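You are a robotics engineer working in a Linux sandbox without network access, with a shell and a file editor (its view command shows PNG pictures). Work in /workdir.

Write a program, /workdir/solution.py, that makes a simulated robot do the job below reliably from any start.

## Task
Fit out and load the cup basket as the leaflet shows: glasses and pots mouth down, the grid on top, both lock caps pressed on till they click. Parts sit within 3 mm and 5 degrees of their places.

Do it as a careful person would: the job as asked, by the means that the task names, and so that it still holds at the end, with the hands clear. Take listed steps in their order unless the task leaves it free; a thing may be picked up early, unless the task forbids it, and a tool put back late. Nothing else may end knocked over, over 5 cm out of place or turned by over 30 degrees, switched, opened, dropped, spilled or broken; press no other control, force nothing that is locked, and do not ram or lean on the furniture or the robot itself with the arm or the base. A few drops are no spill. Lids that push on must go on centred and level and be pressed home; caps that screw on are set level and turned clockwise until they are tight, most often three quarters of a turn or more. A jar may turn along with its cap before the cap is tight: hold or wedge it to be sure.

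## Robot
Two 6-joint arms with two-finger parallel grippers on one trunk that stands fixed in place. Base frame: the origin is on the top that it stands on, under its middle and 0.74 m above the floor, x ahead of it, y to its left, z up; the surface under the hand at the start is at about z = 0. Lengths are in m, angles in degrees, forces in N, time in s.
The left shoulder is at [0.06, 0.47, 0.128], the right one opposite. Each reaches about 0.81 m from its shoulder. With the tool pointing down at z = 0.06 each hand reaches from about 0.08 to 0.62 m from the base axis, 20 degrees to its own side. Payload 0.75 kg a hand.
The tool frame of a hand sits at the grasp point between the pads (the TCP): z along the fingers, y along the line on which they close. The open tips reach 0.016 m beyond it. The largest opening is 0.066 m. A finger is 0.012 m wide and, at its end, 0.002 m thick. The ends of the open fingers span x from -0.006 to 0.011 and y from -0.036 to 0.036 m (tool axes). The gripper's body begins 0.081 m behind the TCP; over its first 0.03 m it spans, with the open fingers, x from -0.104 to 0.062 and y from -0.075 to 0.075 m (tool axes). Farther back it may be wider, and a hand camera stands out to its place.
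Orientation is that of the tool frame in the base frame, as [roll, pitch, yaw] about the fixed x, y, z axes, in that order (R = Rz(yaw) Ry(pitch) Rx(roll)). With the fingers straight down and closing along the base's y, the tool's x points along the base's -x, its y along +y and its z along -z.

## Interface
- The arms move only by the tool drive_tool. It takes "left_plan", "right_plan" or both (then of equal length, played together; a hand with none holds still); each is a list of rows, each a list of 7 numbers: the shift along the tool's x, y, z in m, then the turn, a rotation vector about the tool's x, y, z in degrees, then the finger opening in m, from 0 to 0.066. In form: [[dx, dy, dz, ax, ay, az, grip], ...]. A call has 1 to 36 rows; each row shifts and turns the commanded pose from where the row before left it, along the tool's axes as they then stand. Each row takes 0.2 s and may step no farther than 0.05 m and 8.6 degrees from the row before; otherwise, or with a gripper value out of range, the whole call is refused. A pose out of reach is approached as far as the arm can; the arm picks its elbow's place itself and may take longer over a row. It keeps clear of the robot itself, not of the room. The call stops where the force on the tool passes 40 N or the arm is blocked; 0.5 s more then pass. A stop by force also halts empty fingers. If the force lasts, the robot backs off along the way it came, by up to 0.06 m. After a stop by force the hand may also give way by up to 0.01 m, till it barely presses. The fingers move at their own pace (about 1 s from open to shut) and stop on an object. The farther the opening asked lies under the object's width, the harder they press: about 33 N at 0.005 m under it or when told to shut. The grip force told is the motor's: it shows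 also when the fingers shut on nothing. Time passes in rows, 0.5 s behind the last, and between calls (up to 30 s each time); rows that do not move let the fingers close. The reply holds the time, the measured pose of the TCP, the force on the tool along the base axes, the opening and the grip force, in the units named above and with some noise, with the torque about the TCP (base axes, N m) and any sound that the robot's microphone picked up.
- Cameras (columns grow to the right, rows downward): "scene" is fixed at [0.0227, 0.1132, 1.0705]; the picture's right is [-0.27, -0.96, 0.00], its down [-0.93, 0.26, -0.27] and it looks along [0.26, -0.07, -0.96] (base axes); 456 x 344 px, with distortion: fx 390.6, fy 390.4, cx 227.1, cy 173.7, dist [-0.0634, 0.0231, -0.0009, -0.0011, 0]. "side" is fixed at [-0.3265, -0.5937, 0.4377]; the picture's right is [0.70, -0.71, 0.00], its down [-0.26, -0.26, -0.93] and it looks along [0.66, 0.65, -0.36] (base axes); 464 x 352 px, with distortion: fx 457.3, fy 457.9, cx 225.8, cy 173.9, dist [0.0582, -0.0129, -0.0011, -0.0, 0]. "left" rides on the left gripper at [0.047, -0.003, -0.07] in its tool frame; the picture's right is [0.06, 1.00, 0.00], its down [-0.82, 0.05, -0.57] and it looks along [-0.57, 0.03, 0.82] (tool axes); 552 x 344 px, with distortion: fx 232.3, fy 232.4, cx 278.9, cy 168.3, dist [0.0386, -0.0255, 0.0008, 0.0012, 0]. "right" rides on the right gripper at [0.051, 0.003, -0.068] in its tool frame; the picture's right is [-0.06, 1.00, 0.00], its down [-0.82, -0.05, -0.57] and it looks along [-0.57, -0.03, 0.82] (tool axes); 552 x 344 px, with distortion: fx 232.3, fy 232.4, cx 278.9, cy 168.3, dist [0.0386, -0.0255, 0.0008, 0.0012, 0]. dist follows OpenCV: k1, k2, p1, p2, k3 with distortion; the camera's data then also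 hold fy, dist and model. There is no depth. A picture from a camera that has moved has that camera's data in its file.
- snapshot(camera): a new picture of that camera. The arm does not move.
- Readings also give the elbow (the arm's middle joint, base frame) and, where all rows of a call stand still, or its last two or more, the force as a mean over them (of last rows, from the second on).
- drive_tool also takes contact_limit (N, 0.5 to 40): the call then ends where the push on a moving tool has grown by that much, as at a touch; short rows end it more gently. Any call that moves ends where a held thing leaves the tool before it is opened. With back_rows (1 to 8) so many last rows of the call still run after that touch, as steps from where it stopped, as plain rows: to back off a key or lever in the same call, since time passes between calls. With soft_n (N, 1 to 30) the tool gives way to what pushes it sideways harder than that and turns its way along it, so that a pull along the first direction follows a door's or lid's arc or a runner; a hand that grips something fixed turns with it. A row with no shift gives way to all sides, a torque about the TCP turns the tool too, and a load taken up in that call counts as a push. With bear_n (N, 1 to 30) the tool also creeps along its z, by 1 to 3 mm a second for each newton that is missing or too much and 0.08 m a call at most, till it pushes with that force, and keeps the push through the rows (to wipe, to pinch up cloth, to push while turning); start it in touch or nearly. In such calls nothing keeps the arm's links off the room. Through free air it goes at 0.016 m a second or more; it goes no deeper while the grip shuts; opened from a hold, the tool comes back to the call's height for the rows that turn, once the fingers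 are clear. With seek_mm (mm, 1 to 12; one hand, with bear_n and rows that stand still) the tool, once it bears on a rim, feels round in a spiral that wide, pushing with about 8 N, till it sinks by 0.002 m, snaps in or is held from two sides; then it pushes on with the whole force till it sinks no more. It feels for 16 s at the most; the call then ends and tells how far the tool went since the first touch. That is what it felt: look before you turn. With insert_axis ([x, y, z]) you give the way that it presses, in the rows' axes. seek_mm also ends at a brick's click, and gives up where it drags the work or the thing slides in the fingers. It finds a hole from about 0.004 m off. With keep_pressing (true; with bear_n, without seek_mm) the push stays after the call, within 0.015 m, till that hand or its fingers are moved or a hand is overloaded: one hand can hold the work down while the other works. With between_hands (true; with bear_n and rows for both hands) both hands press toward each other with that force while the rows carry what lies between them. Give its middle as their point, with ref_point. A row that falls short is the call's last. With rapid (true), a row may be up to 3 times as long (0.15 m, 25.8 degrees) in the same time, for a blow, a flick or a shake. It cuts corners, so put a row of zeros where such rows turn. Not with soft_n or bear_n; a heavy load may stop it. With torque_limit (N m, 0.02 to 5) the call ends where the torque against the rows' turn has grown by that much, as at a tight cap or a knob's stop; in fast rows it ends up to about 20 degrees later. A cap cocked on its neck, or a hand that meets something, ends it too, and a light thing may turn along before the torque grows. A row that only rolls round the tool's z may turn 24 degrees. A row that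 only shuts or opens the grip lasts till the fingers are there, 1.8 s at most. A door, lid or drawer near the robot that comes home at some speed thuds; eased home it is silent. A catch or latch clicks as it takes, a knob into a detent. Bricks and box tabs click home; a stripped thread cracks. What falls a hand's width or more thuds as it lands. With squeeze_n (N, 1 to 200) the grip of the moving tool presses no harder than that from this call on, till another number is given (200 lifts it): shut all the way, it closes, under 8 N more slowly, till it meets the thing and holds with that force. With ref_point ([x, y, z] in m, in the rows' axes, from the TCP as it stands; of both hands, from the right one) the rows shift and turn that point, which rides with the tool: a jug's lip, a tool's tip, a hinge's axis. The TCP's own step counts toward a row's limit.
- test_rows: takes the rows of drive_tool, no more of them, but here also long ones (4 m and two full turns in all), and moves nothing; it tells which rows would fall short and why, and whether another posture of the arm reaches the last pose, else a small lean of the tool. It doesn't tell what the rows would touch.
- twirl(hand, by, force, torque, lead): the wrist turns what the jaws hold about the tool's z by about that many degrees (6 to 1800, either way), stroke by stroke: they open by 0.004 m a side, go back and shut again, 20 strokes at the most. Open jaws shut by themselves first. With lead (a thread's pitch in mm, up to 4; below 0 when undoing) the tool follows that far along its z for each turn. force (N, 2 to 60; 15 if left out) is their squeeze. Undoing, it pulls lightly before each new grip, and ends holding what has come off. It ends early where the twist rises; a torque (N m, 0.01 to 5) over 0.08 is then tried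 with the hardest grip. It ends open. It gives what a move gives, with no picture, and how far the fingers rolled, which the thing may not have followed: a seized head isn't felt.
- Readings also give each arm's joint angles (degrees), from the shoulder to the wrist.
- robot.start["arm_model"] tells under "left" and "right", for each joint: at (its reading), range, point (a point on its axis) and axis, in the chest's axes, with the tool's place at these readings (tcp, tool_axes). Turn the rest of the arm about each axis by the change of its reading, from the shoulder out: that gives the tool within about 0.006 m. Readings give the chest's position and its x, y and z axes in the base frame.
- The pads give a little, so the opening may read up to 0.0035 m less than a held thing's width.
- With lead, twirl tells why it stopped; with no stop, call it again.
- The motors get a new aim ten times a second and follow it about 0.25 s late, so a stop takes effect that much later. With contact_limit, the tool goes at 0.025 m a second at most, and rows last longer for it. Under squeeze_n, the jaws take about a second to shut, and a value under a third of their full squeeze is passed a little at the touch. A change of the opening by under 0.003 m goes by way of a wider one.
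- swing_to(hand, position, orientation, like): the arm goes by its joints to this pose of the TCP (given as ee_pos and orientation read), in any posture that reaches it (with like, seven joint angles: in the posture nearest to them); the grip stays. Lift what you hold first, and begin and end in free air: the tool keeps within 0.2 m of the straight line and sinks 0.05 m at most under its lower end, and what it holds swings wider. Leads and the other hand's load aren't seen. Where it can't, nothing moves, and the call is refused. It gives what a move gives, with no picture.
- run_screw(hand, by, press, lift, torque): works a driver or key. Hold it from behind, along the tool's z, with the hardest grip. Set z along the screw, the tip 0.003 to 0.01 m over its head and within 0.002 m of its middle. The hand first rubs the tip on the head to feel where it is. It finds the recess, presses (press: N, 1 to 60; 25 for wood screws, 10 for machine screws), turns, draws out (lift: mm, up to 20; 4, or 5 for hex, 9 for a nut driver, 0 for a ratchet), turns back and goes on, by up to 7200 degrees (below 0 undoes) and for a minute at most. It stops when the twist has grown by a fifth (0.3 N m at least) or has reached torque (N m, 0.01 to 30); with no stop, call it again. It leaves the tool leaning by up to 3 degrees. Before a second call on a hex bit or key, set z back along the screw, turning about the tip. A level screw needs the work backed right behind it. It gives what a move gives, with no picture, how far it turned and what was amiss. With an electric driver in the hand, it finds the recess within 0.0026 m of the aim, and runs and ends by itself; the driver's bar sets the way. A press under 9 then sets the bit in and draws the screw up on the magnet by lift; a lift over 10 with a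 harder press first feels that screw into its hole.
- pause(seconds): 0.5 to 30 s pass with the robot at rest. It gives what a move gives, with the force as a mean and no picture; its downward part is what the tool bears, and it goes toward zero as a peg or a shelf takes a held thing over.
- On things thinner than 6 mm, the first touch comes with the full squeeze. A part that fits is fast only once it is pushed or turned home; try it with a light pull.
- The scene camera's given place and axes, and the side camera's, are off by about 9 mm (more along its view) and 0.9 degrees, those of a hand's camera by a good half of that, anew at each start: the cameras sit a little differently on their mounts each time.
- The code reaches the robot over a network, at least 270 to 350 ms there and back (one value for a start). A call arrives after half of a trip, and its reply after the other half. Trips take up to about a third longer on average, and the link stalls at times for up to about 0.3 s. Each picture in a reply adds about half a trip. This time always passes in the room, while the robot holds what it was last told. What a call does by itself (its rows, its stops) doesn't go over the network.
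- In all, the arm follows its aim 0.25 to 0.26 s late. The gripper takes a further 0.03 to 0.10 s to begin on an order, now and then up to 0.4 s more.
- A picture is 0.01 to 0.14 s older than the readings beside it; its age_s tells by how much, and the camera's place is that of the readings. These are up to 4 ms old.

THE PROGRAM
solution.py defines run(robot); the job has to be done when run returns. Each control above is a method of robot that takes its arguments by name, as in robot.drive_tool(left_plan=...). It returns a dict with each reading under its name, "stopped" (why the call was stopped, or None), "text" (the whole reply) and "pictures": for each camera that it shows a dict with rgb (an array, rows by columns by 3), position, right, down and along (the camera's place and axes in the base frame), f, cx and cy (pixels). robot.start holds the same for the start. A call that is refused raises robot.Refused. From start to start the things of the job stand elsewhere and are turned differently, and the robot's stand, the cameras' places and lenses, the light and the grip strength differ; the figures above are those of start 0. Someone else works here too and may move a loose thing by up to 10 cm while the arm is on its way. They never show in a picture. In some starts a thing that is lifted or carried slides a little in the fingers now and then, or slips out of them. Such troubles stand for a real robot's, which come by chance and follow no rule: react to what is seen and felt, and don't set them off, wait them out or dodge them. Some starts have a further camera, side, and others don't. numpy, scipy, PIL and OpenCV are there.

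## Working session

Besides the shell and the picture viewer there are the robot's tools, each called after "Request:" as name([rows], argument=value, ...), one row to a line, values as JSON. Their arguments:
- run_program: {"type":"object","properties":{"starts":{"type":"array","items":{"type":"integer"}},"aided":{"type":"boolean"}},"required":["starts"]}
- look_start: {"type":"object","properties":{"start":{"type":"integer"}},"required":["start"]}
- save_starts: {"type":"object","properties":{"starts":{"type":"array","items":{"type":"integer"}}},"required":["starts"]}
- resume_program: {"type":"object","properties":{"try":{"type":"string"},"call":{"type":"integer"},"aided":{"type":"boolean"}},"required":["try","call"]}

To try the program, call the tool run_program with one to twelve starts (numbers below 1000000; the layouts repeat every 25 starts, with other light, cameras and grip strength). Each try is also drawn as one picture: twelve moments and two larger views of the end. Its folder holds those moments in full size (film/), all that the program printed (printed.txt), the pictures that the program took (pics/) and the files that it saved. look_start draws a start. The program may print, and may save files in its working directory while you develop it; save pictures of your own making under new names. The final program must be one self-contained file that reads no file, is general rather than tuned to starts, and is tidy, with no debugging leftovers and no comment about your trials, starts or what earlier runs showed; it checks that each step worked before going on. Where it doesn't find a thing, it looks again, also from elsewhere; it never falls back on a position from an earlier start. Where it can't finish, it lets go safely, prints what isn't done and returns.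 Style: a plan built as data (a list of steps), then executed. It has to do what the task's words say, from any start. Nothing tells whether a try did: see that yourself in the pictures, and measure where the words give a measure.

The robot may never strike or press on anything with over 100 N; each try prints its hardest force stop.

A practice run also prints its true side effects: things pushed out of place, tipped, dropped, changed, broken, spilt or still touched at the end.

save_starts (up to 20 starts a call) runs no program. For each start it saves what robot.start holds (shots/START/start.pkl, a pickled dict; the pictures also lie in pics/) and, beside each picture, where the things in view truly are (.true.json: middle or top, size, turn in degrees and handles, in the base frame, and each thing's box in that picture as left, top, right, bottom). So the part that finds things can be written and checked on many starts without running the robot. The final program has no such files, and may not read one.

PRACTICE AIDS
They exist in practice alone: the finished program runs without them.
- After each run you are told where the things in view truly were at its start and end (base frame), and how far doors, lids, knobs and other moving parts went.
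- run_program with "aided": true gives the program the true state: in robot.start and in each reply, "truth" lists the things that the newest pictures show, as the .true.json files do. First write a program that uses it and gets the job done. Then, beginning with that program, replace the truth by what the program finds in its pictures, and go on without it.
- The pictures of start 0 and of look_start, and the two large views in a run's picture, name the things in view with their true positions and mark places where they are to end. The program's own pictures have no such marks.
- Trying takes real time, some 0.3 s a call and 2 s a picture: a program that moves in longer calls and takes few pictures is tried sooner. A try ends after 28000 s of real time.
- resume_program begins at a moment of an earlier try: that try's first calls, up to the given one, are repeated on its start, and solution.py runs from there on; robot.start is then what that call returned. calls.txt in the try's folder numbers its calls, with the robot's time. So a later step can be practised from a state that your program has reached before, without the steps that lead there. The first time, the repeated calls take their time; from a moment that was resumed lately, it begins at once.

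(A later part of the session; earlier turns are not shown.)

Request:
run_program(starts=[75,76,77,78,79,80,83,84,91,92,93,94], aided=true)

```text
start 75: the program ran to its end; ended at 949 s after 610 calls; force stops 0; side effects: none; picture: runs/033_start75/film.png
truly, at the start (base frame, m): 
truly, at the end (base frame, m): cup basket middle [0.295, 0.061, 0.048], turned 75.0 degrees; long divider middle [0.326, 0.053, 0.03], turned -105.0 degrees; cross divider middle [0.286, 0.028, 0.03], turned -15.0 degrees; long divider middle [0.264, 0.069, 0.03], turned -105.0 degrees; cross divider middle [0.304, 0.094, 0.03], turned -15.0 degrees; shot glass middle [0.25, 0.143, 0.038], turned 148.0 degrees; shot glass middle [0.232, 0.078, 0.038], turned 54.0 degrees; shot glass middle [0.216, 0.012, 0.038], turned 136.0 degrees; sauce pot middle [0.296, 0.063, 0.035], turned 58.0 degrees; sauce pot middle [0.313, 0.128, 0.035], turned 67.0 degrees; sauce pot middle [0.277, -0.003, 0.035], turned 120.0 degrees; cream pot middle [0.339, -0.02, 0.036], turned 20.0 degrees; cream pot middle [0.357, 0.045, 0.036], turned 13.0 degrees; cream pot middle [0.374, 0.112, 0.036], turned 126.0 degrees; cover grid middle [0.295, 0.061, 0.091], turned -105.0 degrees; lock cap middle [0.266, -0.048, 0.091], turned 136.0 degrees
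949 end t=949 cpu=55 shots=226

start 76: the program ran to its end; ended at 1120 s after 694 calls; force stops 0; side effects: none; picture: runs/033_start76/film.png
truly, at the start (base frame, m): 
truly, at the end (base frame, m): cup basket middle [0.363, -0.022, 0.048], turned 84.0 degrees; long divider middle [0.395, -0.025, 0.03], turned -96.0 degrees; cross divider middle [0.36, -0.056, 0.03], turned -6.0 degrees; long divider middle [0.331, -0.018, 0.03], turned -96.0 degrees; cross divider middle [0.367, 0.012, 0.03], turned -6.0 degrees; shot glass middle [0.306, 0.054, 0.038], turned 47.0 degrees; shot glass middle [0.3, -0.014, 0.038], turned 121.0 degrees; shot glass middle [0.291, -0.083, 0.038], turned -151.0 degrees; sauce pot middle [0.37, 0.046, 0.035], turned 111.0 degrees; sauce pot middle [0.355, -0.088, 0.035], turned -168.0 degrees; sauce pot middle [0.363, -0.021, 0.035], turned 53.0 degrees; cream pot middle [0.434, 0.04, 0.036], turned 140.0 degrees; cream pot middle [0.419, -0.097, 0.036], turned 146.0 degrees; cream pot middle [0.427, -0.028, 0.036], turned 86.0 degrees; cover grid middle [0.363, -0.021, 0.091], turned -96.0 degrees; lock cap middle [0.351, -0.134, 0.091], turned 24.0 degrees
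248 slide [ 0. 30.]
628 Trouble: the right arm stopped: stopped in row 9 (right hand): the held thing left the tool; the com
1119 end t=1119 cpu=67 shots=233

start 77: the program ran to its end; ended at 1247 s after 728 calls; force stops 0; side effects: none; picture: runs/033_start77/film.png
truly, at the start (base frame, m): 
truly, at the end (base frame, m): cup basket middle [0.399, -0.045, 0.048], turned -97.0 degrees; long divider middle [0.431, -0.05, 0.03], turned -97.0 degrees; cross divider middle [0.395, -0.08, 0.03], turned -7.0 degrees; long divider middle [0.367, -0.042, 0.03], turned -97.0 degrees; cross divider middle [0.403, -0.012, 0.03], turned -7.0 degrees; shot glass middle [0.344, 0.029, 0.038], turned 97.0 degrees; shot glass middle [0.336, -0.037, 0.038], turned 44.0 degrees; shot glass middle [0.327, -0.105, 0.038], turned -25.0 degrees; sauce pot middle [0.407, 0.022, 0.035], turned 65.0 degrees; sauce pot middle [0.392, -0.113, 0.035], turned 82.0 degrees; sauce pot middle [0.4, -0.046, 0.035], turned -151.0 degrees; cream pot middle [0.456, -0.121, 0.036], turned 37.0 degrees; cream pot middle [0.471, 0.015, 0.036], turned 89.0 degrees; cream pot middle [0.463, -0.054, 0.036], turned 110.0 degrees; cover grid middle [0.399, -0.046, 0.091], turned 83.0 degrees; lock cap middle [0.385, -0.158, 0.091], turned -102.0 degrees
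222 slide [-60.  60.]
380 slide [ 50. -55.]
691 Trouble: the shot glass is not where it was.
845 slide [-18.   7.]
893 slide [-12.  19.]
942 slide [-11.  17.]
982 Trouble: a shot glass does not sit right, a shot glass does not sit right.
1247 end t=1247 cpu=75 shots=261

start 78: the program ran to its end; ended at 1303 s after 785 calls; force stops 0; side effects: none; picture: runs/033_start78/film.png
truly, at the start (base frame, m): 
truly, at the end (base frame, m): cup basket middle [0.351, 0.048, 0.048], turned 9.0 degrees; long divider middle [0.346, 0.08, 0.03], turned 9.0 degrees; cross divider middle [0.385, 0.054, 0.03], turned -81.0 degrees; long divider middle [0.356, 0.017, 0.03], turned 9.0 degrees; cross divider middle [0.317, 0.042, 0.03], turned -81.0 degrees; shot glass middle [0.427, -0.004, 0.038], turned 74.0 degrees; shot glass middle [0.293, -0.027, 0.038], turned -176.0 degrees; shot glass middle [0.36, -0.016, 0.038], turned 151.0 degrees; sauce pot middle [0.284, 0.037, 0.035], turned 76.0 degrees; sauce pot middle [0.351, 0.048, 0.035], turned 76.0 degrees; sauce pot middle [0.418, 0.059, 0.035], turned 92.0 degrees; cream pot middle [0.342, 0.111, 0.036], turned 175.0 degrees; cream pot middle [0.273, 0.101, 0.036], turned 134.0 degrees; cream pot middle [0.409, 0.122, 0.036], turned 56.0 degrees; cover grid middle [0.351, 0.048, 0.091], turned 9.0 degrees; lock cap middle [0.462, 0.066, 0.091], turned 111.0 degrees
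580 Trouble: the sauce pot is not where it was.
615 Trouble: the right arm stopped: stopped in row 1 (right hand): the held thing left the tool; the com
713 slide [-20. -20.]
753 slide [-15. -12.]
859 Trouble: something is in the way of the right hand.
1303 end t=1303 cpu=101 shots=260

start 79: the program ran to its end; ended at 1114 s after 703 calls; force stops 0; side effects: none; picture: runs/033_start79/film.png
truly, at the start (base frame, m): 
truly, at the end (base frame, m): cup basket middle [0.371, 0.06, 0.048], turned -78.0 degrees; long divider middle [0.402, 0.066, 0.03], turned -78.0 degrees; cross divider middle [0.378, 0.026, 0.03], turned 12.0 degrees; long divider middle [0.339, 0.054, 0.03], turned -78.0 degrees; cross divider middle [0.364, 0.093, 0.03], turned -168.0 degrees; shot glass middle [0.294, 0.114, 0.038], turned 168.0 degrees; shot glass middle [0.308, 0.047, 0.038], turned 108.0 degrees; shot glass middle [0.323, -0.02, 0.038], turned 36.0 degrees; sauce pot middle [0.385, -0.007, 0.035], turned -149.0 degrees; sauce pot middle [0.37, 0.06, 0.035], turned 93.0 degrees; sauce pot middle [0.357, 0.126, 0.035], turned 155.0 degrees; cream pot middle [0.434, 0.073, 0.036], turned -142.0 degrees; cream pot middle [0.419, 0.14, 0.036], turned 18.0 degrees; cream pot middle [0.446, 0.007, 0.036], turned 120.0 degrees; cover grid middle [0.371, 0.061, 0.091], turned -78.0 degrees; lock cap middle [0.348, 0.171, 0.091], turned -44.0 degrees
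356 Trouble: a cream pot does not sit right.
407 Trouble: a cream pot does not sit right.
509 Trouble: a cream pot does not sit right.
580 Trouble: the cream pot is not where it was.
1114 end t=1114 cpu=49 shots=255

start 80: the program ran to its end; ended at 2126 s after 845 calls; force stops 0; side effects: none; picture: runs/033_start80/film.png
truly, at the start (base frame, m): 
truly, at the end (base frame, m): cup basket middle [0.298, 0.02, 0.048], turned -92.0 degrees; long divider middle [0.33, 0.02, 0.03], turned 88.0 degrees; cross divider middle [0.297, -0.013, 0.03], turned 178.0 degrees; long divider middle [0.266, 0.022, 0.03], turned 88.0 degrees; cross divider middle [0.299, 0.054, 0.03], turned 178.0 degrees; shot glass middle [0.238, -0.174, 0.033], turned 73.0 degrees; shot glass middle [0.326, -0.369, 0.033], turned 70.0 degrees; shot glass middle [0.404, -0.262, 0.033], turned 90.0 degrees; sauce pot middle [0.128, -0.136, 0.028], turned 82.0 degrees; sauce pot middle [0.313, -0.163, 0.03], turned 101.0 degrees; sauce pot middle [0.43, -0.376, 0.03], turned 69.0 degrees; cream pot middle [0.363, 0.018, 0.036], turned 88.0 degrees; cream pot middle [0.364, 0.087, 0.036], turned 83.0 degrees; cream pot middle [0.35, -0.042, 0.043], turned 63.0 degrees; cover grid middle [0.168, 0.298, 0.017], turned 172.0 degrees; lock cap middle [0.454, -0.102, 0.011], turned 113.0 degrees
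483 Trouble: the cream pot has slipped.
1018 Trouble: no cream pot is found.
1532 Trouble: no cream pot is found.
2043 Trouble: no cream pot is found.
2068 Trouble: no cream pot is found.
2080 Trouble: no cream pot is found.
2092 Trouble: no cream pot is found.
2105 Trouble: no cream pot is found.
2126 Not done: the cream pot at x = 68, y = 64 mm in the basket.
2126 end t=2126 cpu=530 shots=365

start 83: the program ran to its end; ended at 1021 s after 626 calls; force stops 0; side effects: none; picture: runs/033_start83/film.png
truly, at the start (base frame, m): 
truly, at the end (base frame, m): cup basket middle [0.361, 0.027, 0.048], turned 103.0 degrees; long divider middle [0.393, 0.034, 0.03], turned -77.0 degrees; cross divider middle [0.369, -0.007, 0.03], turned 13.0 degrees; long divider middle [0.331, 0.02, 0.03], turned -77.0 degrees; cross divider middle [0.355, 0.06, 0.03], turned 13.0 degrees; shot glass middle [0.314, -0.053, 0.038], turned -9.0 degrees; shot glass middle [0.284, 0.079, 0.038], turned 125.0 degrees; shot glass middle [0.299, 0.013, 0.038], turned 149.0 degrees; sauce pot middle [0.347, 0.094, 0.035], turned 124.0 degrees; sauce pot middle [0.377, -0.04, 0.035], turned 85.0 degrees; sauce pot middle [0.362, 0.027, 0.035], turned 132.0 degrees; cream pot middle [0.409, 0.108, 0.036], turned 116.0 degrees; cream pot middle [0.424, 0.041, 0.036], turned 46.0 degrees; cream pot middle [0.439, -0.025, 0.036], turned 158.0 degrees; cover grid middle [0.361, 0.027, 0.091], turned 103.0 degrees; lock cap middle [0.386, -0.084, 0.091], turned -78.0 degrees
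303 slide [ -9. -39.]
1021 end t=1021 cpu=58 shots=223

start 84: the program ran to its end; ended at 1115 s after 682 calls; force stops 0; side effects: none; picture: runs/033_start84/film.png
truly, at the start (base frame, m): 
truly, at the end (base frame, m): cup basket middle [0.364, 0.041, 0.048], turned -97.0 degrees; long divider middle [0.396, 0.036, 0.03], turned -97.0 degrees; cross divider middle [0.361, 0.006, 0.03], turned -7.0 degrees; long divider middle [0.333, 0.044, 0.03], turned -97.0 degrees; cross divider middle [0.369, 0.074, 0.03], turned -7.0 degrees; shot glass middle [0.309, 0.114, 0.038], turned 4.0 degrees; shot glass middle [0.301, 0.049, 0.038], turned 97.0 degrees; shot glass middle [0.292, -0.017, 0.038], turned 132.0 degrees; sauce pot middle [0.365, 0.042, 0.035], turned 108.0 degrees; sauce pot middle [0.373, 0.109, 0.035], turned -47.0 degrees; sauce pot middle [0.357, -0.028, 0.035], turned 81.0 degrees; cream pot middle [0.436, 0.1, 0.036], turned -130.0 degrees; cream pot middle [0.429, 0.033, 0.036], turned 63.0 degrees; cream pot middle [0.42, -0.034, 0.036], turned 23.0 degrees; cover grid middle [0.365, 0.041, 0.091], turned -97.0 degrees; lock cap middle [0.378, 0.153, 0.091], turned -53.0 degrees
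509 Trouble: the sauce pot is not where it was.
708 Trouble: a sauce pot does not sit right.
1115 end t=1115 cpu=58 shots=244

start 91: the program ran to its end; ended at 1206 s after 718 calls; force stops 0; side effects: none; picture: runs/033_start91/film.png
truly, at the start (base frame, m): 
truly, at the end (base frame, m): cup basket middle [0.365, 0.057, 0.048], turned 8.0 degrees; long divider middle [0.361, 0.089, 0.03], turned 8.0 degrees; cross divider middle [0.399, 0.062, 0.03], turned -82.0 degrees; long divider middle [0.37, 0.026, 0.03], turned 8.0 degrees; cross divider middle [0.331, 0.052, 0.03], turned -82.0 degrees; shot glass middle [0.441, 0.004, 0.038], turned 37.0 degrees; shot glass middle [0.307, -0.016, 0.038], turned 170.0 degrees; shot glass middle [0.375, -0.006, 0.038], turned -170.0 degrees; sauce pot middle [0.365, 0.058, 0.035], turned 43.0 degrees; sauce pot middle [0.431, 0.067, 0.035], turned -7.0 degrees; sauce pot middle [0.297, 0.048, 0.035], turned 107.0 degrees; cream pot middle [0.289, 0.111, 0.036], turned 106.0 degrees; cream pot middle [0.423, 0.13, 0.036], turned 20.0 degrees; cream pot middle [0.354, 0.12, 0.036], turned 147.0 degrees; cover grid middle [0.365, 0.058, 0.091], turned 8.0 degrees; lock cap middle [0.253, 0.041, 0.091], turned 20.0 degrees
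496 Trouble: the cream pot is not where it was.
966 Trouble: a shot glass does not sit right.
1206 end t=1206 cpu=104 shots=249

start 92: the program ran to its end; ended at 1131 s after 665 calls; force stops 0; side effects: none; picture: runs/033_start92/film.png
truly, at the start (base frame, m): 
truly, at the end (base frame, m): cup basket middle [0.362, 0.036, 0.048], turned -88.0 degrees; long divider middle [0.394, 0.037, 0.03], turned -88.0 degrees; cross divider middle [0.364, 0.002, 0.03], turned 2.0 degrees; long divider middle [0.33, 0.035, 0.03], turned -88.0 degrees; cross divider middle [0.361, 0.07, 0.03], turned 2.0 degrees; shot glass middle [0.297, 0.103, 0.038], turned 156.0 degrees; shot glass middle [0.3, -0.033, 0.038], turned 147.0 degrees; shot glass middle [0.297, 0.035, 0.038], turned 96.0 degrees; sauce pot middle [0.362, 0.037, 0.035], turned 98.0 degrees; sauce pot middle [0.364, -0.031, 0.035], turned 53.0 degrees; sauce pot middle [0.36, 0.104, 0.035], turned 118.0 degrees; cream pot middle [0.425, 0.106, 0.036], turned 11.0 degrees; cream pot middle [0.426, 0.039, 0.036], turned 44.0 degrees; cream pot middle [0.428, -0.029, 0.036], turned 105.0 degrees; cover grid middle [0.362, 0.036, 0.091], turned -88.0 degrees; lock cap middle [0.365, -0.077, 0.091], turned 174.0 degrees
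686 Trouble: the right arm stopped: stopped in row 7 (right hand): the held thing left the tool; the com
860 Trouble: a shot glass does not sit right.
932 Trouble: the grid is not where it was.
1131 end t=1131 cpu=63 shots=243

start 93: the program ran to its end; ended at 1494 s after 856 calls; force stops 0; side effects: none; picture: runs/033_start93/film.png
truly, at the start (base frame, m): 
truly, at the end (base frame, m): cup basket middle [0.308, -0.005, 0.048], turned -90.0 degrees; long divider middle [0.34, -0.005, 0.03], turned -90.0 degrees; cross divider middle [0.308, -0.039, 0.03], turned 0.0 degrees; long divider middle [0.276, -0.005, 0.03], turned -90.0 degrees; cross divider middle [0.309, 0.029, 0.03], turned 0.0 degrees; shot glass middle [0.244, 0.064, 0.038], turned 83.0 degrees; shot glass middle [0.243, -0.074, 0.038], turned -80.0 degrees; shot glass middle [0.244, -0.004, 0.038], turned 67.0 degrees; sauce pot middle [0.307, 0.063, 0.035], turned 99.0 degrees; sauce pot middle [0.307, -0.073, 0.035], turned 60.0 degrees; sauce pot middle [0.308, -0.004, 0.035], turned 82.0 degrees; cream pot middle [0.372, -0.074, 0.036], turned 95.0 degrees; cream pot middle [0.372, 0.064, 0.036], turned 58.0 degrees; cream pot middle [0.372, -0.004, 0.036], turned 131.0 degrees; cover grid middle [0.309, -0.006, 0.091], turned 90.0 degrees; lock cap middle [0.308, -0.118, 0.091], turned -17.0 degrees
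704 Trouble: the right arm stopped: stopped in row 1 (right hand): the held thing left the tool; the com
748 Trouble: the right arm stopped: stopped in row 14 (right hand): the held thing left the tool; the co
864 Trouble: the fingers missed the shot glass.
915 Trouble: the fingers missed the shot glass.
965 Trouble: the fingers missed the shot glass.
1015 Trouble: the fingers missed the shot glass.
1063 Trouble: the fingers missed the shot glass.
1296 Trouble: the place of the grid is out of reach.
1316 Trouble: something is in the way of the left hand.
1336 Trouble: something is in the way of the left hand.
1493 end t=1493 cpu=117 shots=269

start 94: the program ran to its end; ended at 1251 s after 726 calls; force stops 0; side effects: none; picture: runs/033_start94/film.png
truly, at the start (base frame, m): 
truly, at the end (base frame, m): cup basket middle [0.412, -0.008, 0.048], turned -89.0 degrees; long divider middle [0.443, -0.008, 0.03], turned -89.0 degrees; cross divider middle [0.412, -0.043, 0.03], turned 1.0 degrees; long divider middle [0.38, -0.009, 0.03], turned -89.0 degrees; cross divider middle [0.411, 0.026, 0.03], turned 1.0 degrees; shot glass middle [0.348, -0.009, 0.038], turned 21.0 degrees; shot glass middle [0.347, 0.059, 0.038], turned 118.0 degrees; shot glass middle [0.348, -0.076, 0.038], turned 102.0 degrees; sauce pot middle [0.411, 0.06, 0.035], turned 130.0 degrees; sauce pot middle [0.412, -0.007, 0.035], turned 80.0 degrees; sauce pot middle [0.412, -0.075, 0.035], turned -132.0 degrees; cream pot middle [0.475, 0.061, 0.036], turned 46.0 degrees; cream pot middle [0.476, -0.007, 0.036], turned -14.0 degrees; cream pot middle [0.477, -0.075, 0.036], turned 47.0 degrees; cover grid middle [0.412, -0.009, 0.091], turned -89.0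 degrees; lock cap middle [0.41, 0.105, 0.091], turned -14.0 degrees
246 slide [-28.  51.]
391 slide [  6. -41.]
436 Trouble: the cream pot is not where it was.
946 Trouble: a cream pot does not sit right.
977 Trouble: the cream pot is not made out in the fingers.
979 Trouble: the right arm stopped: stopped in row 1 (right hand): the held thing left the tool; the com
1096 Trouble: something is in the way of the left hand.
1251 end t=1251 cpu=99 shots=257
```

```bash
cd /workdir && wc -l src/*.py
```

```text
   99 src/a_geometry.py
  238 src/b_shapes.py
  306 src/c_vision.py
  210 src/d_arm.py
  135 src/e_planner.py
  374 src/f_bench.py
  507 src/g_job.py
 1869 total
```

```bash
cd /workdir && cat src/g_job.py
```

```text
# ---------------------------------------------------------------- the job

# A part and its place in the basket, whose x runs from post to post and whose y points to the back row.
Step = namedtuple('Step', 'shape x y z turn')

PLAN = (
    [Step(LONG_DIVIDER, 0, y, FLOOR, 0) for y in (32, -32)]
    + [Step(CROSS_DIVIDER, x, 0, FLOOR, 90) for x in (34, -34)]
    + [Step(CREAM_POT, x, 64, FLOOR, 0) for x in (-68, 0, 68)]
    + [Step(SAUCE_POT, x, 0, FLOOR, 0) for x in (-68, 0, 68)]
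    + [Step(GLASS, x, -64, FLOOR, 0) for x in (-68, 0, 68)]
    + [Step(GRID, 0, 0, POST_TOP, 0)]
    + [Step(CAP, x, 0, POST_TOP + GRID_PLATE, 0) for x in (-PIN_X, PIN_X)])

ATTEMPTS = 16
SURVEYS = 3
# A divider goes in one end first: its slide along, its height over the rim and its tilt in degrees.
DIVIDER_WAY_IN = ((-2, 4, 0), (-2, 4, 3), (-2, 0, 3), (2, 0, 3), (2, -6, 0), (0, -9, 0))
PRESS_FORCE = 34.0
SLIDE_LIMIT = 42.0

Move = namedtuple('Move', 'cost arm thing take leave')


def place_of(step):
    return shift(step.x, step.y, step.z) @ turn(Z, step.turn)


def sits_right(step, frame):
    """Whether a pose in the basket is the step's place. A grid or cap that is down on the pins is centred by them."""
    error = inv(place_of(step)) @ frame
    swivel = 0 if isinstance(step.shape, Round) else wrapped(bearing(error[:, 0]), 180)
    play = 2.1 if step.shape in CUPS else 2.9 if step.shape in DIVIDERS else 10
    return norm(error[:2, 3]) < play and abs(error[2, 3]) < 2.6 and tilt(error) < 4 and abs(swivel) < 2


class Job(Bench):
    """Takes the parts to their places."""

    def __init__(self, robot):
        super().__init__(robot)
        self.home = None
        self.doubted = None
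        self.tried = []
        self.origin = None
        self.misfit = False

    # ------------------------------------------------------------ choosing moves

    def takes(self, things):
        """The moves, as yet without an end, with which a free hand can take one of the things."""
        moves = []
        for thing, arm in itertools.product(things, [arm for arm in self.arms if not arm.load]):
            cloud = cloud_of(self.standing(but=thing))
            holds = [(cost, best_hold(arm, thing.shape, thing.frame, grip, cloud, taking=True)) for cost, grip in grips_of(thing)]
            moves += [Move(cost + take.cost + 15 * self.tries(take), arm, thing, take, None) for cost, take in holds if take]
        return moves

    def tries(self, hold):
        """How often the hand has been sent to this very hold."""
        return sum(norm(to_twist(inv(tool) @ hold.frame @ hold.tool) / (1, 1, 1, 15, 15, 15)) < 10 for tool in self.tried)

    def best_move(self, takes, goal):
        """The easiest of these takes that can end at the goal; None if there is none."""
        moves = []
        for move in takes:
            cloud = cloud_of(self.standing(but=move.thing))
            leave = best_hold(move.arm, move.thing.shape, goal, move.take.tool, cloud, taking=False)
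            if leave:
                moves.append(move._replace(cost=move.cost + leave.cost, leave=leave))
        return min(moves, key=lambda move: move.cost, default=None)

    def hindrances(self, things):
        """The other round parts that crowd one of the things, the nearest first."""
        gaps = {other: clearance(things, cloud_of([other])) for other in self.loose
                if isinstance(other.shape, Round) and other not in things}
        return sorted((other for other in gaps if gaps[other] < 30), key=gaps.get)

    def free_spots(self, shape):
        """Poses at which a part could stand free on the table, those between the arms first."""
        cloud = cloud_of(self.standing())
        spots = sorted(lattice(range(110, 480, 30), range(-330, 331, 30), (TABLE,)), key=lambda spot: norm(spot - 200 * X))
        return (shift(*spot) for spot in spots if clearance([Thing(shape, shift(*spot))], cloud) > 38)

    def relay_move(self, takes, goal):
        """A move that stands a part where the goal can be reached from, or else lays it where it can be stood up."""
        shape = takes[0].thing.shape
        standing = [(spot, goal) for spot in self.free_spots(shape)]
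        lying = [(spot @ stance, spot) for spot, _ in standing[::5] for stance in shape.fallen[::3]]
        for frame, onward in standing + lying * any(not upright(move.thing.frame) for move in takes):
            move = self.best_move(takes, frame)
            if move and self.best_move(self.takes([Thing(shape, frame)]), onward):
                return move
        return None

    def leave_hold(self, arm, goal):
        """How the arm can leave its load at the goal as it holds it now; None if it can't."""
        return best_hold(arm, arm.load.shape, goal, inv(arm.load.frame), cloud_of(self.standing()), taking=False)

    def slide_to(self, offset):
        """A way to slide the basket to so many mm from where it first stood; None if there is none."""
        slide = shift(*self.home + offset - self.basket.frame[:2, 3])
        others = cloud_of(self.fixed + self.rack + self.loose + [self.leaflet])
        path = [Thing(BASKET, shift(*share * slide[:2, 3]) @ self.basket.frame) for share in (0.25, 0.5, 0.75, 1)]
        if clearance(path, others) < min(clearance([self.basket], others) - 1, 12):
            return None
        moves = [move._replace(leave=move.take._replace(frame=slide @ move.take.frame)) for move in self.takes([self.basket])
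                 if move.arm.reaches(slide @ move.take.frame @ move.take.tool)]
        return min(moves, key=lambda move: move.cost, default=None)

    def slide_move(self, step, holders):
        """The slide that brings the step's place within reach of an (arm, grip) pair; None if there is none."""
        others = cloud_of(self.fixed + self.rack + self.loose + [self.leaflet])
        carried = cloud_of([self.basket] + self.contents())
        holders = {(arm, grip.tobytes()): (arm, grip) for arm, grip in holders}.values()
        offsets = lattice(range(-150, 151, 10), range(-150, 151, 10))
        for offset in sorted(offsets[norm(offsets, axis=1) < (SLIDE_LIMIT if step.shape in CUPS else 150)], key=norm):
            slide = shift(*self.home + offset - self.basket.frame[:2, 3])
            goal, cloud = slide @ self.basket.frame @ place_of(step), np.vstack([others, carry(slide, carried)])
            if any(best_hold(arm, step.shape, goal, grip, cloud, taking=False, spare=15) for arm, grip in holders):
                move = self.slide_to(offset)
                if move:
                    return move
        return None

    def make_way(self, things):
        """A slide of the basket away from one of the things, which it hems in; None if there is none."""
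        bearings = [bearing((self.basket.frame - thing.frame)[:, 3]) + degrees for degrees in (0, 30, -30, 60, -60)
                    for thing in things if 110 < apart(thing.frame, self.basket.frame) < 190 + thing.shape.radius]
        offsets = [self.basket.frame[:2, 3] - self.home + 40 * turn(Z, degrees)[:2, 0] for degrees in bearings]
        return next(filter(None, map(self.slide_to, offsets)), None)

    # ------------------------------------------------------------ handling

    def watch(self, arm, shape, holds):
        """Set the other hand where it sees the basket and is out of the way of these holds."""
        hand, leave = hand_shape(round(WIDE)), holds[-1]
        reserved = [Thing(hand, tool) for hold in holds for tool in
                    (hold.frame @ hold.tool, shift(z=60) @ hold.frame @ hold.tool, shift(z=120) @ hold.frame @ hold.tool)]
        reserved += [Thing(hand, hold.frame @ hold.tool @ LOOK_BACK) for hold in holds[:-1]]
        reserved.append(Thing(shape, shift(z=SAFE_HEIGHT - leave.frame[2, 3]) @ leave.frame))
        heading = bearing(leave.frame[:, 1]) if shape in DIVIDERS else None
        watcher = self.other(arm)
        target = carry(self.basket.frame, (75 if shape is CAP else 45) * Z)
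        tool = viewpoint(watcher, target, 290, 36 if shape is GRID else 46, self.standing() + reserved, heading)
        if norm(to_twist(inv(watcher.tool) @ tool) / (1, 1, 1, 5, 5, 5)) > 25:
            if apart(arm.tool, self.basket.frame) < 300:
                self.rest(arm)
            self.go(watcher, tool)

    def grasp(self, move):
        """Close the fingers on a thing, looking at it on the way down; returns it as the hand holds it."""
        arm, shape, hold, looks = move.arm, move.thing.shape, move.take, []
        covers, slack = [thing for thing in self.standing(but=move.thing) if thing.shape is not RACK], resting_slack(hold.frame)
        self.tried.append(hold.frame @ hold.tool)
        if shape in DIVIDERS:
            self.aim_camera(arm, carry(hold.frame, 25 * Z), 230, 62, bearing(hold.frame[:, 1]))
            looks.append(arm.snap())
        self.go(arm, hold.frame @ hold.tool @ LOOK_BACK)
        looks.append(arm.snap())
        self.loose = [thing for thing in self.loose if thing is not move.thing]
        if isinstance(shape, Perforated):
            thing = track_mesh(looks[0], shape, hold.frame, covers)
        else:
            guesses = nudged(hold.frame, 24 if shape in DIVIDERS else 12, 12, 1.2)
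            thing = fit(looks, shape, best_of(looks, shape, guesses, covers), slack, covers)
        if presence(looks, thing, covers) < 0.25:
            raise Trouble(f'the {shape.name} is not where it was')
        above = shift(z=cloud_of([thing])[:, 2].max() - carry(thing.frame @ hold.tool, PAD)[2] + 14)
        arm.opening = shape.grip.opening
        arm.settle(above @ thing.frame @ hold.tool, 3, pace=14)
        looks.append(arm.snap())
        frame = best_of(looks, shape, nudged(thing.frame, 4, 4, 1), covers)
        frame = fit(looks, shape, frame, slack, covers, spans=(8 if shape in DIVIDERS else 5, 4, 3, 2)).frame
        thing = fit(looks[-1:], shape, frame, slack / 10, covers, spans=(3, 2))
        if presence(looks[-1:], thing, covers) < 0.25:
            raise Trouble(f'the {shape.name} is not where it was')
        if shape is CAP and self.upset:
            self.confirm_stance(looks, thing, covers)
        arm.settle(above @ thing.frame @ hold.tool, 1.5)
        arm.settle(thing.frame @ hold.tool, 1.0)
        arm.grip(0)
        if not arm.holds(shape):
            raise Trouble(f'the fingers missed the {shape.name}')
        off_centre = carry(inv(arm.tool) @ thing.frame @ hold.tool, PAD) - PAD
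        return Thing(shape, shift(*off_centre * (1, 0, 1)) @ inv(hold.tool))

    def confirm_stance(self, looks, thing, covers):
        """From afar a cap looks much the same whichever way it rests; close pictures tell."""
        frames = itertools.islice(scan(looks, thing.shape, self.stances(thing.shape), thing.middle[:2], 0), 12)
        seen = max(filter(None, (identify(looks, thing.shape, frame, covers) for frame in [thing.frame, *frames])),
                   key=lambda option: option.quality, default=None)
        if seen is None:
            raise Trouble(f'the {thing.shape.name} is not made out')
        if seen.frame[:, 2] @ thing.frame[:, 2] < 0.95:
            self.loose, self.doubted = self.loose + [seen], None
            raise Trouble(f'the {thing.shape.name} rests otherwise than it seemed')

    def pick(self, move):
        self.doubted = self.origin = move.thing.frame
        self.misfit = False
        move.arm.load = self.grasp(move)
        move.arm.creep(shift(z=move.thing.shape.grip.entry + 4) @ move.arm.tool, pace=6)
        self.doubted = None
        self.clear_shoulder(move.arm)

    def clear_shoulder(self, arm):
        if fouls_shoulder(arm, arm.bulk(arm.tool)[1:], 4):
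            slide = sidestep(arm, cloud_of(self.around(arm)))
            arm.creep(shift(z=20) @ arm.tool, shift(z=25) @ slide @ arm.tool, pace=8)

    def slide_basket(self, move):
        arm, slide = move.arm, move.leave.frame @ inv(move.take.frame)
        self.rest(self.other(arm))
        self.grasp(move)
        arm.creep(slide @ arm.tool, pace=3)
        self.basket.frame = slide @ self.basket.frame
        self.let_go(arm)
        self.find_basket()

    def measure_load(self, arm, at_basket=True):
        """Find anew how the part sits in the fingers."""
        shape = arm.load.shape
        if not arm.holds(shape):
            raise Trouble(f'the {shape.name} has slipped')
        shots = self.look(arm, arm.bulk(arm.tool)[1:]) if at_basket else [arm.snap()]
        pivot, swing = carry(inv(arm.load.frame), PAD), 0 if shape is CAP else 180
        along = 7.5 if isinstance(shape, Round) else 15
        slides = lattice(around_zero(-along, along, 1.5), (0,), around_zero(-12, 6, 1.5))
        slack = (2, 0.3, 2, 8, 5 + swing / 5, 0.01 if isinstance(shape, Round) else 8)

        def found_near(swung):
            frames = np.concatenate([slid(twisted(arm.tool @ arm.load.frame, np.r_[0, 0, 0, angle * Y], pivot), slides)
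                                     for angle in swung + around_zero(-swing, swing, 20)])
            if at_basket:
                return self.measure(shots, shape, frames, slack, pivot)
            return max((fit(shots, shape, frame, slack, spans=(4, 3, 2), pivot=pivot)
                        for frame in (frames[0], best_of(shots, shape, frames))), key=lambda thing: thing.quality)

        found = found_near(0)
        if found.quality < 0.45:
            swung = max((found_near(share * swing) for share in (-3.5, -1.8, 1.8, 3.5)), key=lambda thing: thing.quality)
            found = swung if swung.quality > 0.6 else found
        if found.quality < 0.35:
            raise Trouble(f'the {shape.name} is not made out in the fingers')
        arm.load.frame = inv(arm.tool) @ found.frame

    def miss(self, arm, place):
        """Measure how far the load lies from a pose in the basket, as a twist."""
        self.measure_load(arm)
        return to_twist(inv(self.basket.frame @ place) @ arm.tool @ arm.load.frame)

    def put(self, arm, place):
        """Lower the load into its place in the basket."""
        shape, grip = arm.load.shape, arm.load.shape.grip

        def tool_at(height, along=0, degrees=0):
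            return self.basket.frame @ place @ shift(along, 0, height) @ turn(Y, degrees) @ inv(arm.load.frame)

        def line_up(height):
            for _ in range(4):
                if apart(arm.drawn_in(tool_at(height)), tool_at(height)) > 0.5:
                    raise Trouble(f'the place of the {shape.name} is out of reach')
                arm.settle(tool_at(height), 0.6, arm.load.frame[:3, 3])
                miss = self.miss(arm, place)
                if np.all(abs(miss[:2]) + (0, abs(miss[5]) * shape.radius / 1000) < grip.play) and abs(miss[4]) < 30:
                    return

        def goes_in():
            line_up(grip.entry + 4)
            way = DIVIDER_WAY_IN if shape in DIVIDERS else ((0, -8, 0),)
            arm.creep(*[tool_at(grip.entry + height, along, degrees) for along, height, degrees in way], pace=2)
            miss = self.miss(arm, place)
            return miss[2] + abs(miss[4]) * shape.radius / 1000 < grip.entry - 3

        def lands():
            line_up(4.5)
            arm.creep(tool_at(-1), pace=3)
            return apart(arm.tool @ arm.load.frame, self.basket.frame @ place) < 1.2

        if shape is GRID:
            self.go(arm, tool_at(grip.entry + 60))
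            if self.far_look(arm, arm.bulk(arm.tool)[1:])[1] is None:
                raise Trouble('the basket is not made out')
            self.measure_load(arm)
        self.go(arm, tool_at(grip.entry + 24))
        self.measure_load(arm)
        if shape in CUPS:
            arm.settle(tool_at(grip.entry + 4), 1.2, arm.load.frame[:3, 3])
            self.measure_load(arm)
            any(lands() for _ in range(4))
        elif not any(goes_in() for _ in range(3)):
            self.misfit = shape not in DIVIDERS
            raise Trouble(f'the {shape.name} does not go in')
        elif shape is CAP:
            self.press(arm, tool_at(2))
        else:
            arm.creep(tool_at(-1.5), pace=3)

    def press(self, arm, tool):
        """Push down from the pose, a little harder each time, till the cap has clicked; then ease off."""
        heard = ''
        for depth in range(0, 40, 2):
            clicked = 'snap' in heard or 'click' in heard
            heard += arm.follow([shift(z=-depth) @ tool])
            if clicked or arm.force[2] > PRESS_FORCE:
                break
        arm.creep(arm.tool)

    def set_down(self, arm, frame):
        """Stand the load on the table."""
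        shape = arm.load.shape
        self.rest(self.other(arm))
        self.go(arm, shift(z=50) @ frame @ inv(arm.load.frame))
        with contextlib.suppress(Trouble):
            self.measure_load(arm, at_basket=False)
            arm.settle(shift(z=16) @ frame @ inv(arm.load.frame), 1)
        arm.creep(shift(z=-4) @ frame @ inv(arm.load.frame), pace=2)
        self.let_go(arm)
        self.loose.append(Thing(shape, frame))

    def let_go(self, arm):
        arm.load = None
        arm.grip(min(arm.width + RELEASE + 1, WIDE))
        arm.creep(shift(z=45) @ arm.tool, pace=7)
        arm.grip(WIDE)

    def check(self, arm, steps):
        """Measure parts in their places. One that does not sit right counts as loose, one that is not there as lost."""
        shots = self.look(arm, [Thing(step.shape, self.basket.frame @ place_of(step)) for step in steps])
        faults = []
        for step in steps:
            self.fitted.pop(step, None)
            guesses = nudged(self.basket.frame @ place_of(step), 7.5, 7.5, 1.5)
            part = self.measure(shots, step.shape, guesses, (2, 2, 2, 20, 20, 20))
            if presence(shots, part, [self.basket] + self.contents()) < 0.5:
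                faults.append(f'a {step.shape.name} is not made out in its place')
            elif not sits_right(step, inv(self.basket.frame) @ part.frame):
                self.loose.append(part)
                faults.append(f'a {step.shape.name} does not sit right')
            else:
                self.fitted[step] = Thing(step.shape, inv(self.basket.frame) @ part.frame)
                if step.shape is GRID:
                    self.basket = Thing(COVERED_BASKET, part.frame @ inv(place_of(step)))
        if faults:
            raise Trouble(', '.join(faults))

    def audit(self, steps):
        """Look into the basket from both sides and check these steps."""
        for arm in sorted(self.arms, key=lambda arm: apart(arm.tool, self.basket.frame)):
            self.aim_camera(arm, carry(self.basket.frame, 45 * Z), 270, 54)
        self.check(self.arms[0], steps)

    # ------------------------------------------------------------ steps

    def fetch(self, step):
        """Pick up a part for the step, or bring it or the basket within reach first."""
        things = [thing for thing in self.loose if thing.shape is step.shape]
        things = [thing for thing in things if apart(thing.frame, self.basket.frame) < 120] or things
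        if not things:
            raise Trouble(f'no {step.shape.name} is found')
        goal, takes = self.basket.frame @ place_of(step), self.takes(things)
        ready = [move for move in takes if upright(move.thing.frame)]
        move = self.best_move(ready, goal)
        if move:
            self.watch(move.arm, step.shape, [move.take, move.leave])
            if step.shape is GRID:
                self.look_from(move.arm, shift(z=GRID.grip.entry + 24) @ move.leave.frame @ move.leave.tool)
            self.pick(move)
            self.deliver(move.arm, step, move.leave)
            return
        move = ready and step.shape is not CAP and self.slide_move(step, [(move.arm, move.take.tool) for move in ready])
        takes = takes or self.takes(self.hindrances(things)[:1])
        move = move if takes else self.make_way(things)
        if move:
            self.slide_basket(move)
            return
        move = takes and isinstance(takes[0].thing.shape, Round) and self.relay_move(takes, goal)
        if not move:
            raise Trouble(f'the {step.shape.name} or its place is out of reach')
        self.rest(self.other(move.arm))
        self.pick(move)
        self.set_down(move.arm, move.leave.frame)

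    def deliver(self, arm, step, hold):
        self.put(arm, inv(self.basket.frame) @ hold.frame)
        self.let_go(arm)
        self.check(arm, [step])

    def advance(self, step):
        """Do what comes next for the step, from the state that things are in."""
        self.basket.frame = levelled(self.basket.frame, TABLE)
        arm = next((arm for arm in self.arms if arm.load), None)
        if arm is None:
            strayed = step.shape in CUPS and norm(self.basket.frame[:2, 3] - self.home) > SLIDE_LIMIT + 4
            move = strayed and self.slide_to(np.zeros(2))
            if move:
                self.slide_basket(move)
            if step.shape is GRID:
                self.audit([done for done in self.fitted if done.shape in CUPS])
            self.fetch(step)
            return
        suits = arm.load.shape is step.shape and not self.misfit
        hold = suits and self.leave_hold(arm, self.basket.frame @ place_of(step))
        if hold:
            self.watch(arm, step.shape, [hold])
            self.deliver(arm, step, hold)
            return
        move = suits and step.shape is not CAP and self.slide_move(step, [(arm, inv(arm.load.frame))])
        if move:
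            self.slide_basket(move)
        else:
            self.put_aside(arm)

    def put_aside(self, arm):
        """Put the load back where it came from, or else wherever it can stand or lie."""
        shape, cloud = arm.load.shape, cloud_of([thing for thing in self.standing() if thing.shape is not RACK])
        vacant = apart(self.origin, self.basket.frame) > 140 and clearance([Thing(shape, self.origin)], cloud) > 3
        spots = list(self.free_spots(shape))
        frames = [self.origin] * bool(vacant) + spots + [spot @ stance for spot in spots for stance in shape.fallen[::3]]
        holds = (self.leave_hold(arm, frame) for frame in frames if not fouls_shoulder(arm, [Thing(shape, frame)]))
        hold = next(filter(None, holds), None)
        if hold is None:
            raise Trouble(f'there is no room for the {shape.name}')
        self.set_down(arm, hold.frame)

    def back_off(self, arm):
        """Let go of what is not held properly, and rise into free air."""
        if arm.load and not arm.holds(arm.load.shape):
            arm.load, self.doubted, self.last_fall = None, arm.tool, arm.tool
        if arm.load is None and arm.opening == 0:
            arm.grip(min(arm.width + RELEASE + 1, WIDE))
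        self.clear_shoulder(arm)
        rise = SAFE_HEIGHT - lowest(arm.bulk(arm.tool))
        if rise > 10:
            arm.creep(shift(z=rise) @ arm.tool, pace=6)
        if arm.load is None and arm.opening < WIDE:
            arm.grip(WIDE)

    def uncover(self):
        """Take off a grid that lies askew on the basket."""
        takes = self.takes([thing for thing in self.loose if thing.shape is GRID and apart(thing.frame, self.basket.frame) < 120])
        if takes:
            move = min(takes, key=lambda move: move.cost)
            self.rest(self.other(move.arm))
            self.pick(move)
            self.misfit = True

    def recover(self, step):
        """Get clear after trouble and see where things stand now."""
        for arm in self.arms:
            self.back_off(arm)
        self.uncover()
        self.find_basket()
        if self.doubted is not None:
            self.loose = [thing for thing in self.loose if apart(thing.frame, self.doubted) > 130]
            self.inspect(self.doubted[:2, 3], self.missing())
            self.doubted = None
        if step.shape in self.missing() and not any(arm.load for arm in self.arms):
            with contextlib.suppress(Trouble):
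                self.audit([step])
        if self.missing() and self.vain_surveys < SURVEYS:
            self.survey()

    def execute(self, plan):
        """Always work on the first step that is not done, till all are done or one has used up its attempts."""
        attempts, troubled = dict.fromkeys(plan, ATTEMPTS), False
        while True:
            step = next((step for step in plan if step not in self.fitted), None)
            if step is None or not attempts[step]:
                return
            attempts[step] -= 1
            try:
                if self.home is None:
                    self.calibrate()
                    self.home = self.basket.frame[:2, 3]
                    self.survey()
                elif troubled:
                    self.recover(step)
                else:
                    self.advance(step)
                troubled = False
            except Trouble as trouble:
                print(f'Trouble: {trouble}.')
                troubled = True

    def withdraw(self):
        """Set down what is still held, and take the hands clear."""
        for arm in self.arms * 3:
            try:
                self.back_off(arm)
                if arm.load:
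                    self.put_aside(arm)
                self.rest(arm)
            except Trouble as trouble:
                print(f'Trouble: {trouble}.')


def run(robot):
    job = Job(robot)
    try:
        job.execute(PLAN)
    finally:
        job.withdraw()
    for step in PLAN:
        if step not in job.fitted:
            print(f'Not done: the {step.shape.name} at x = {step.x:.0f}, y = {step.y:.0f} mm in the basket.')
```

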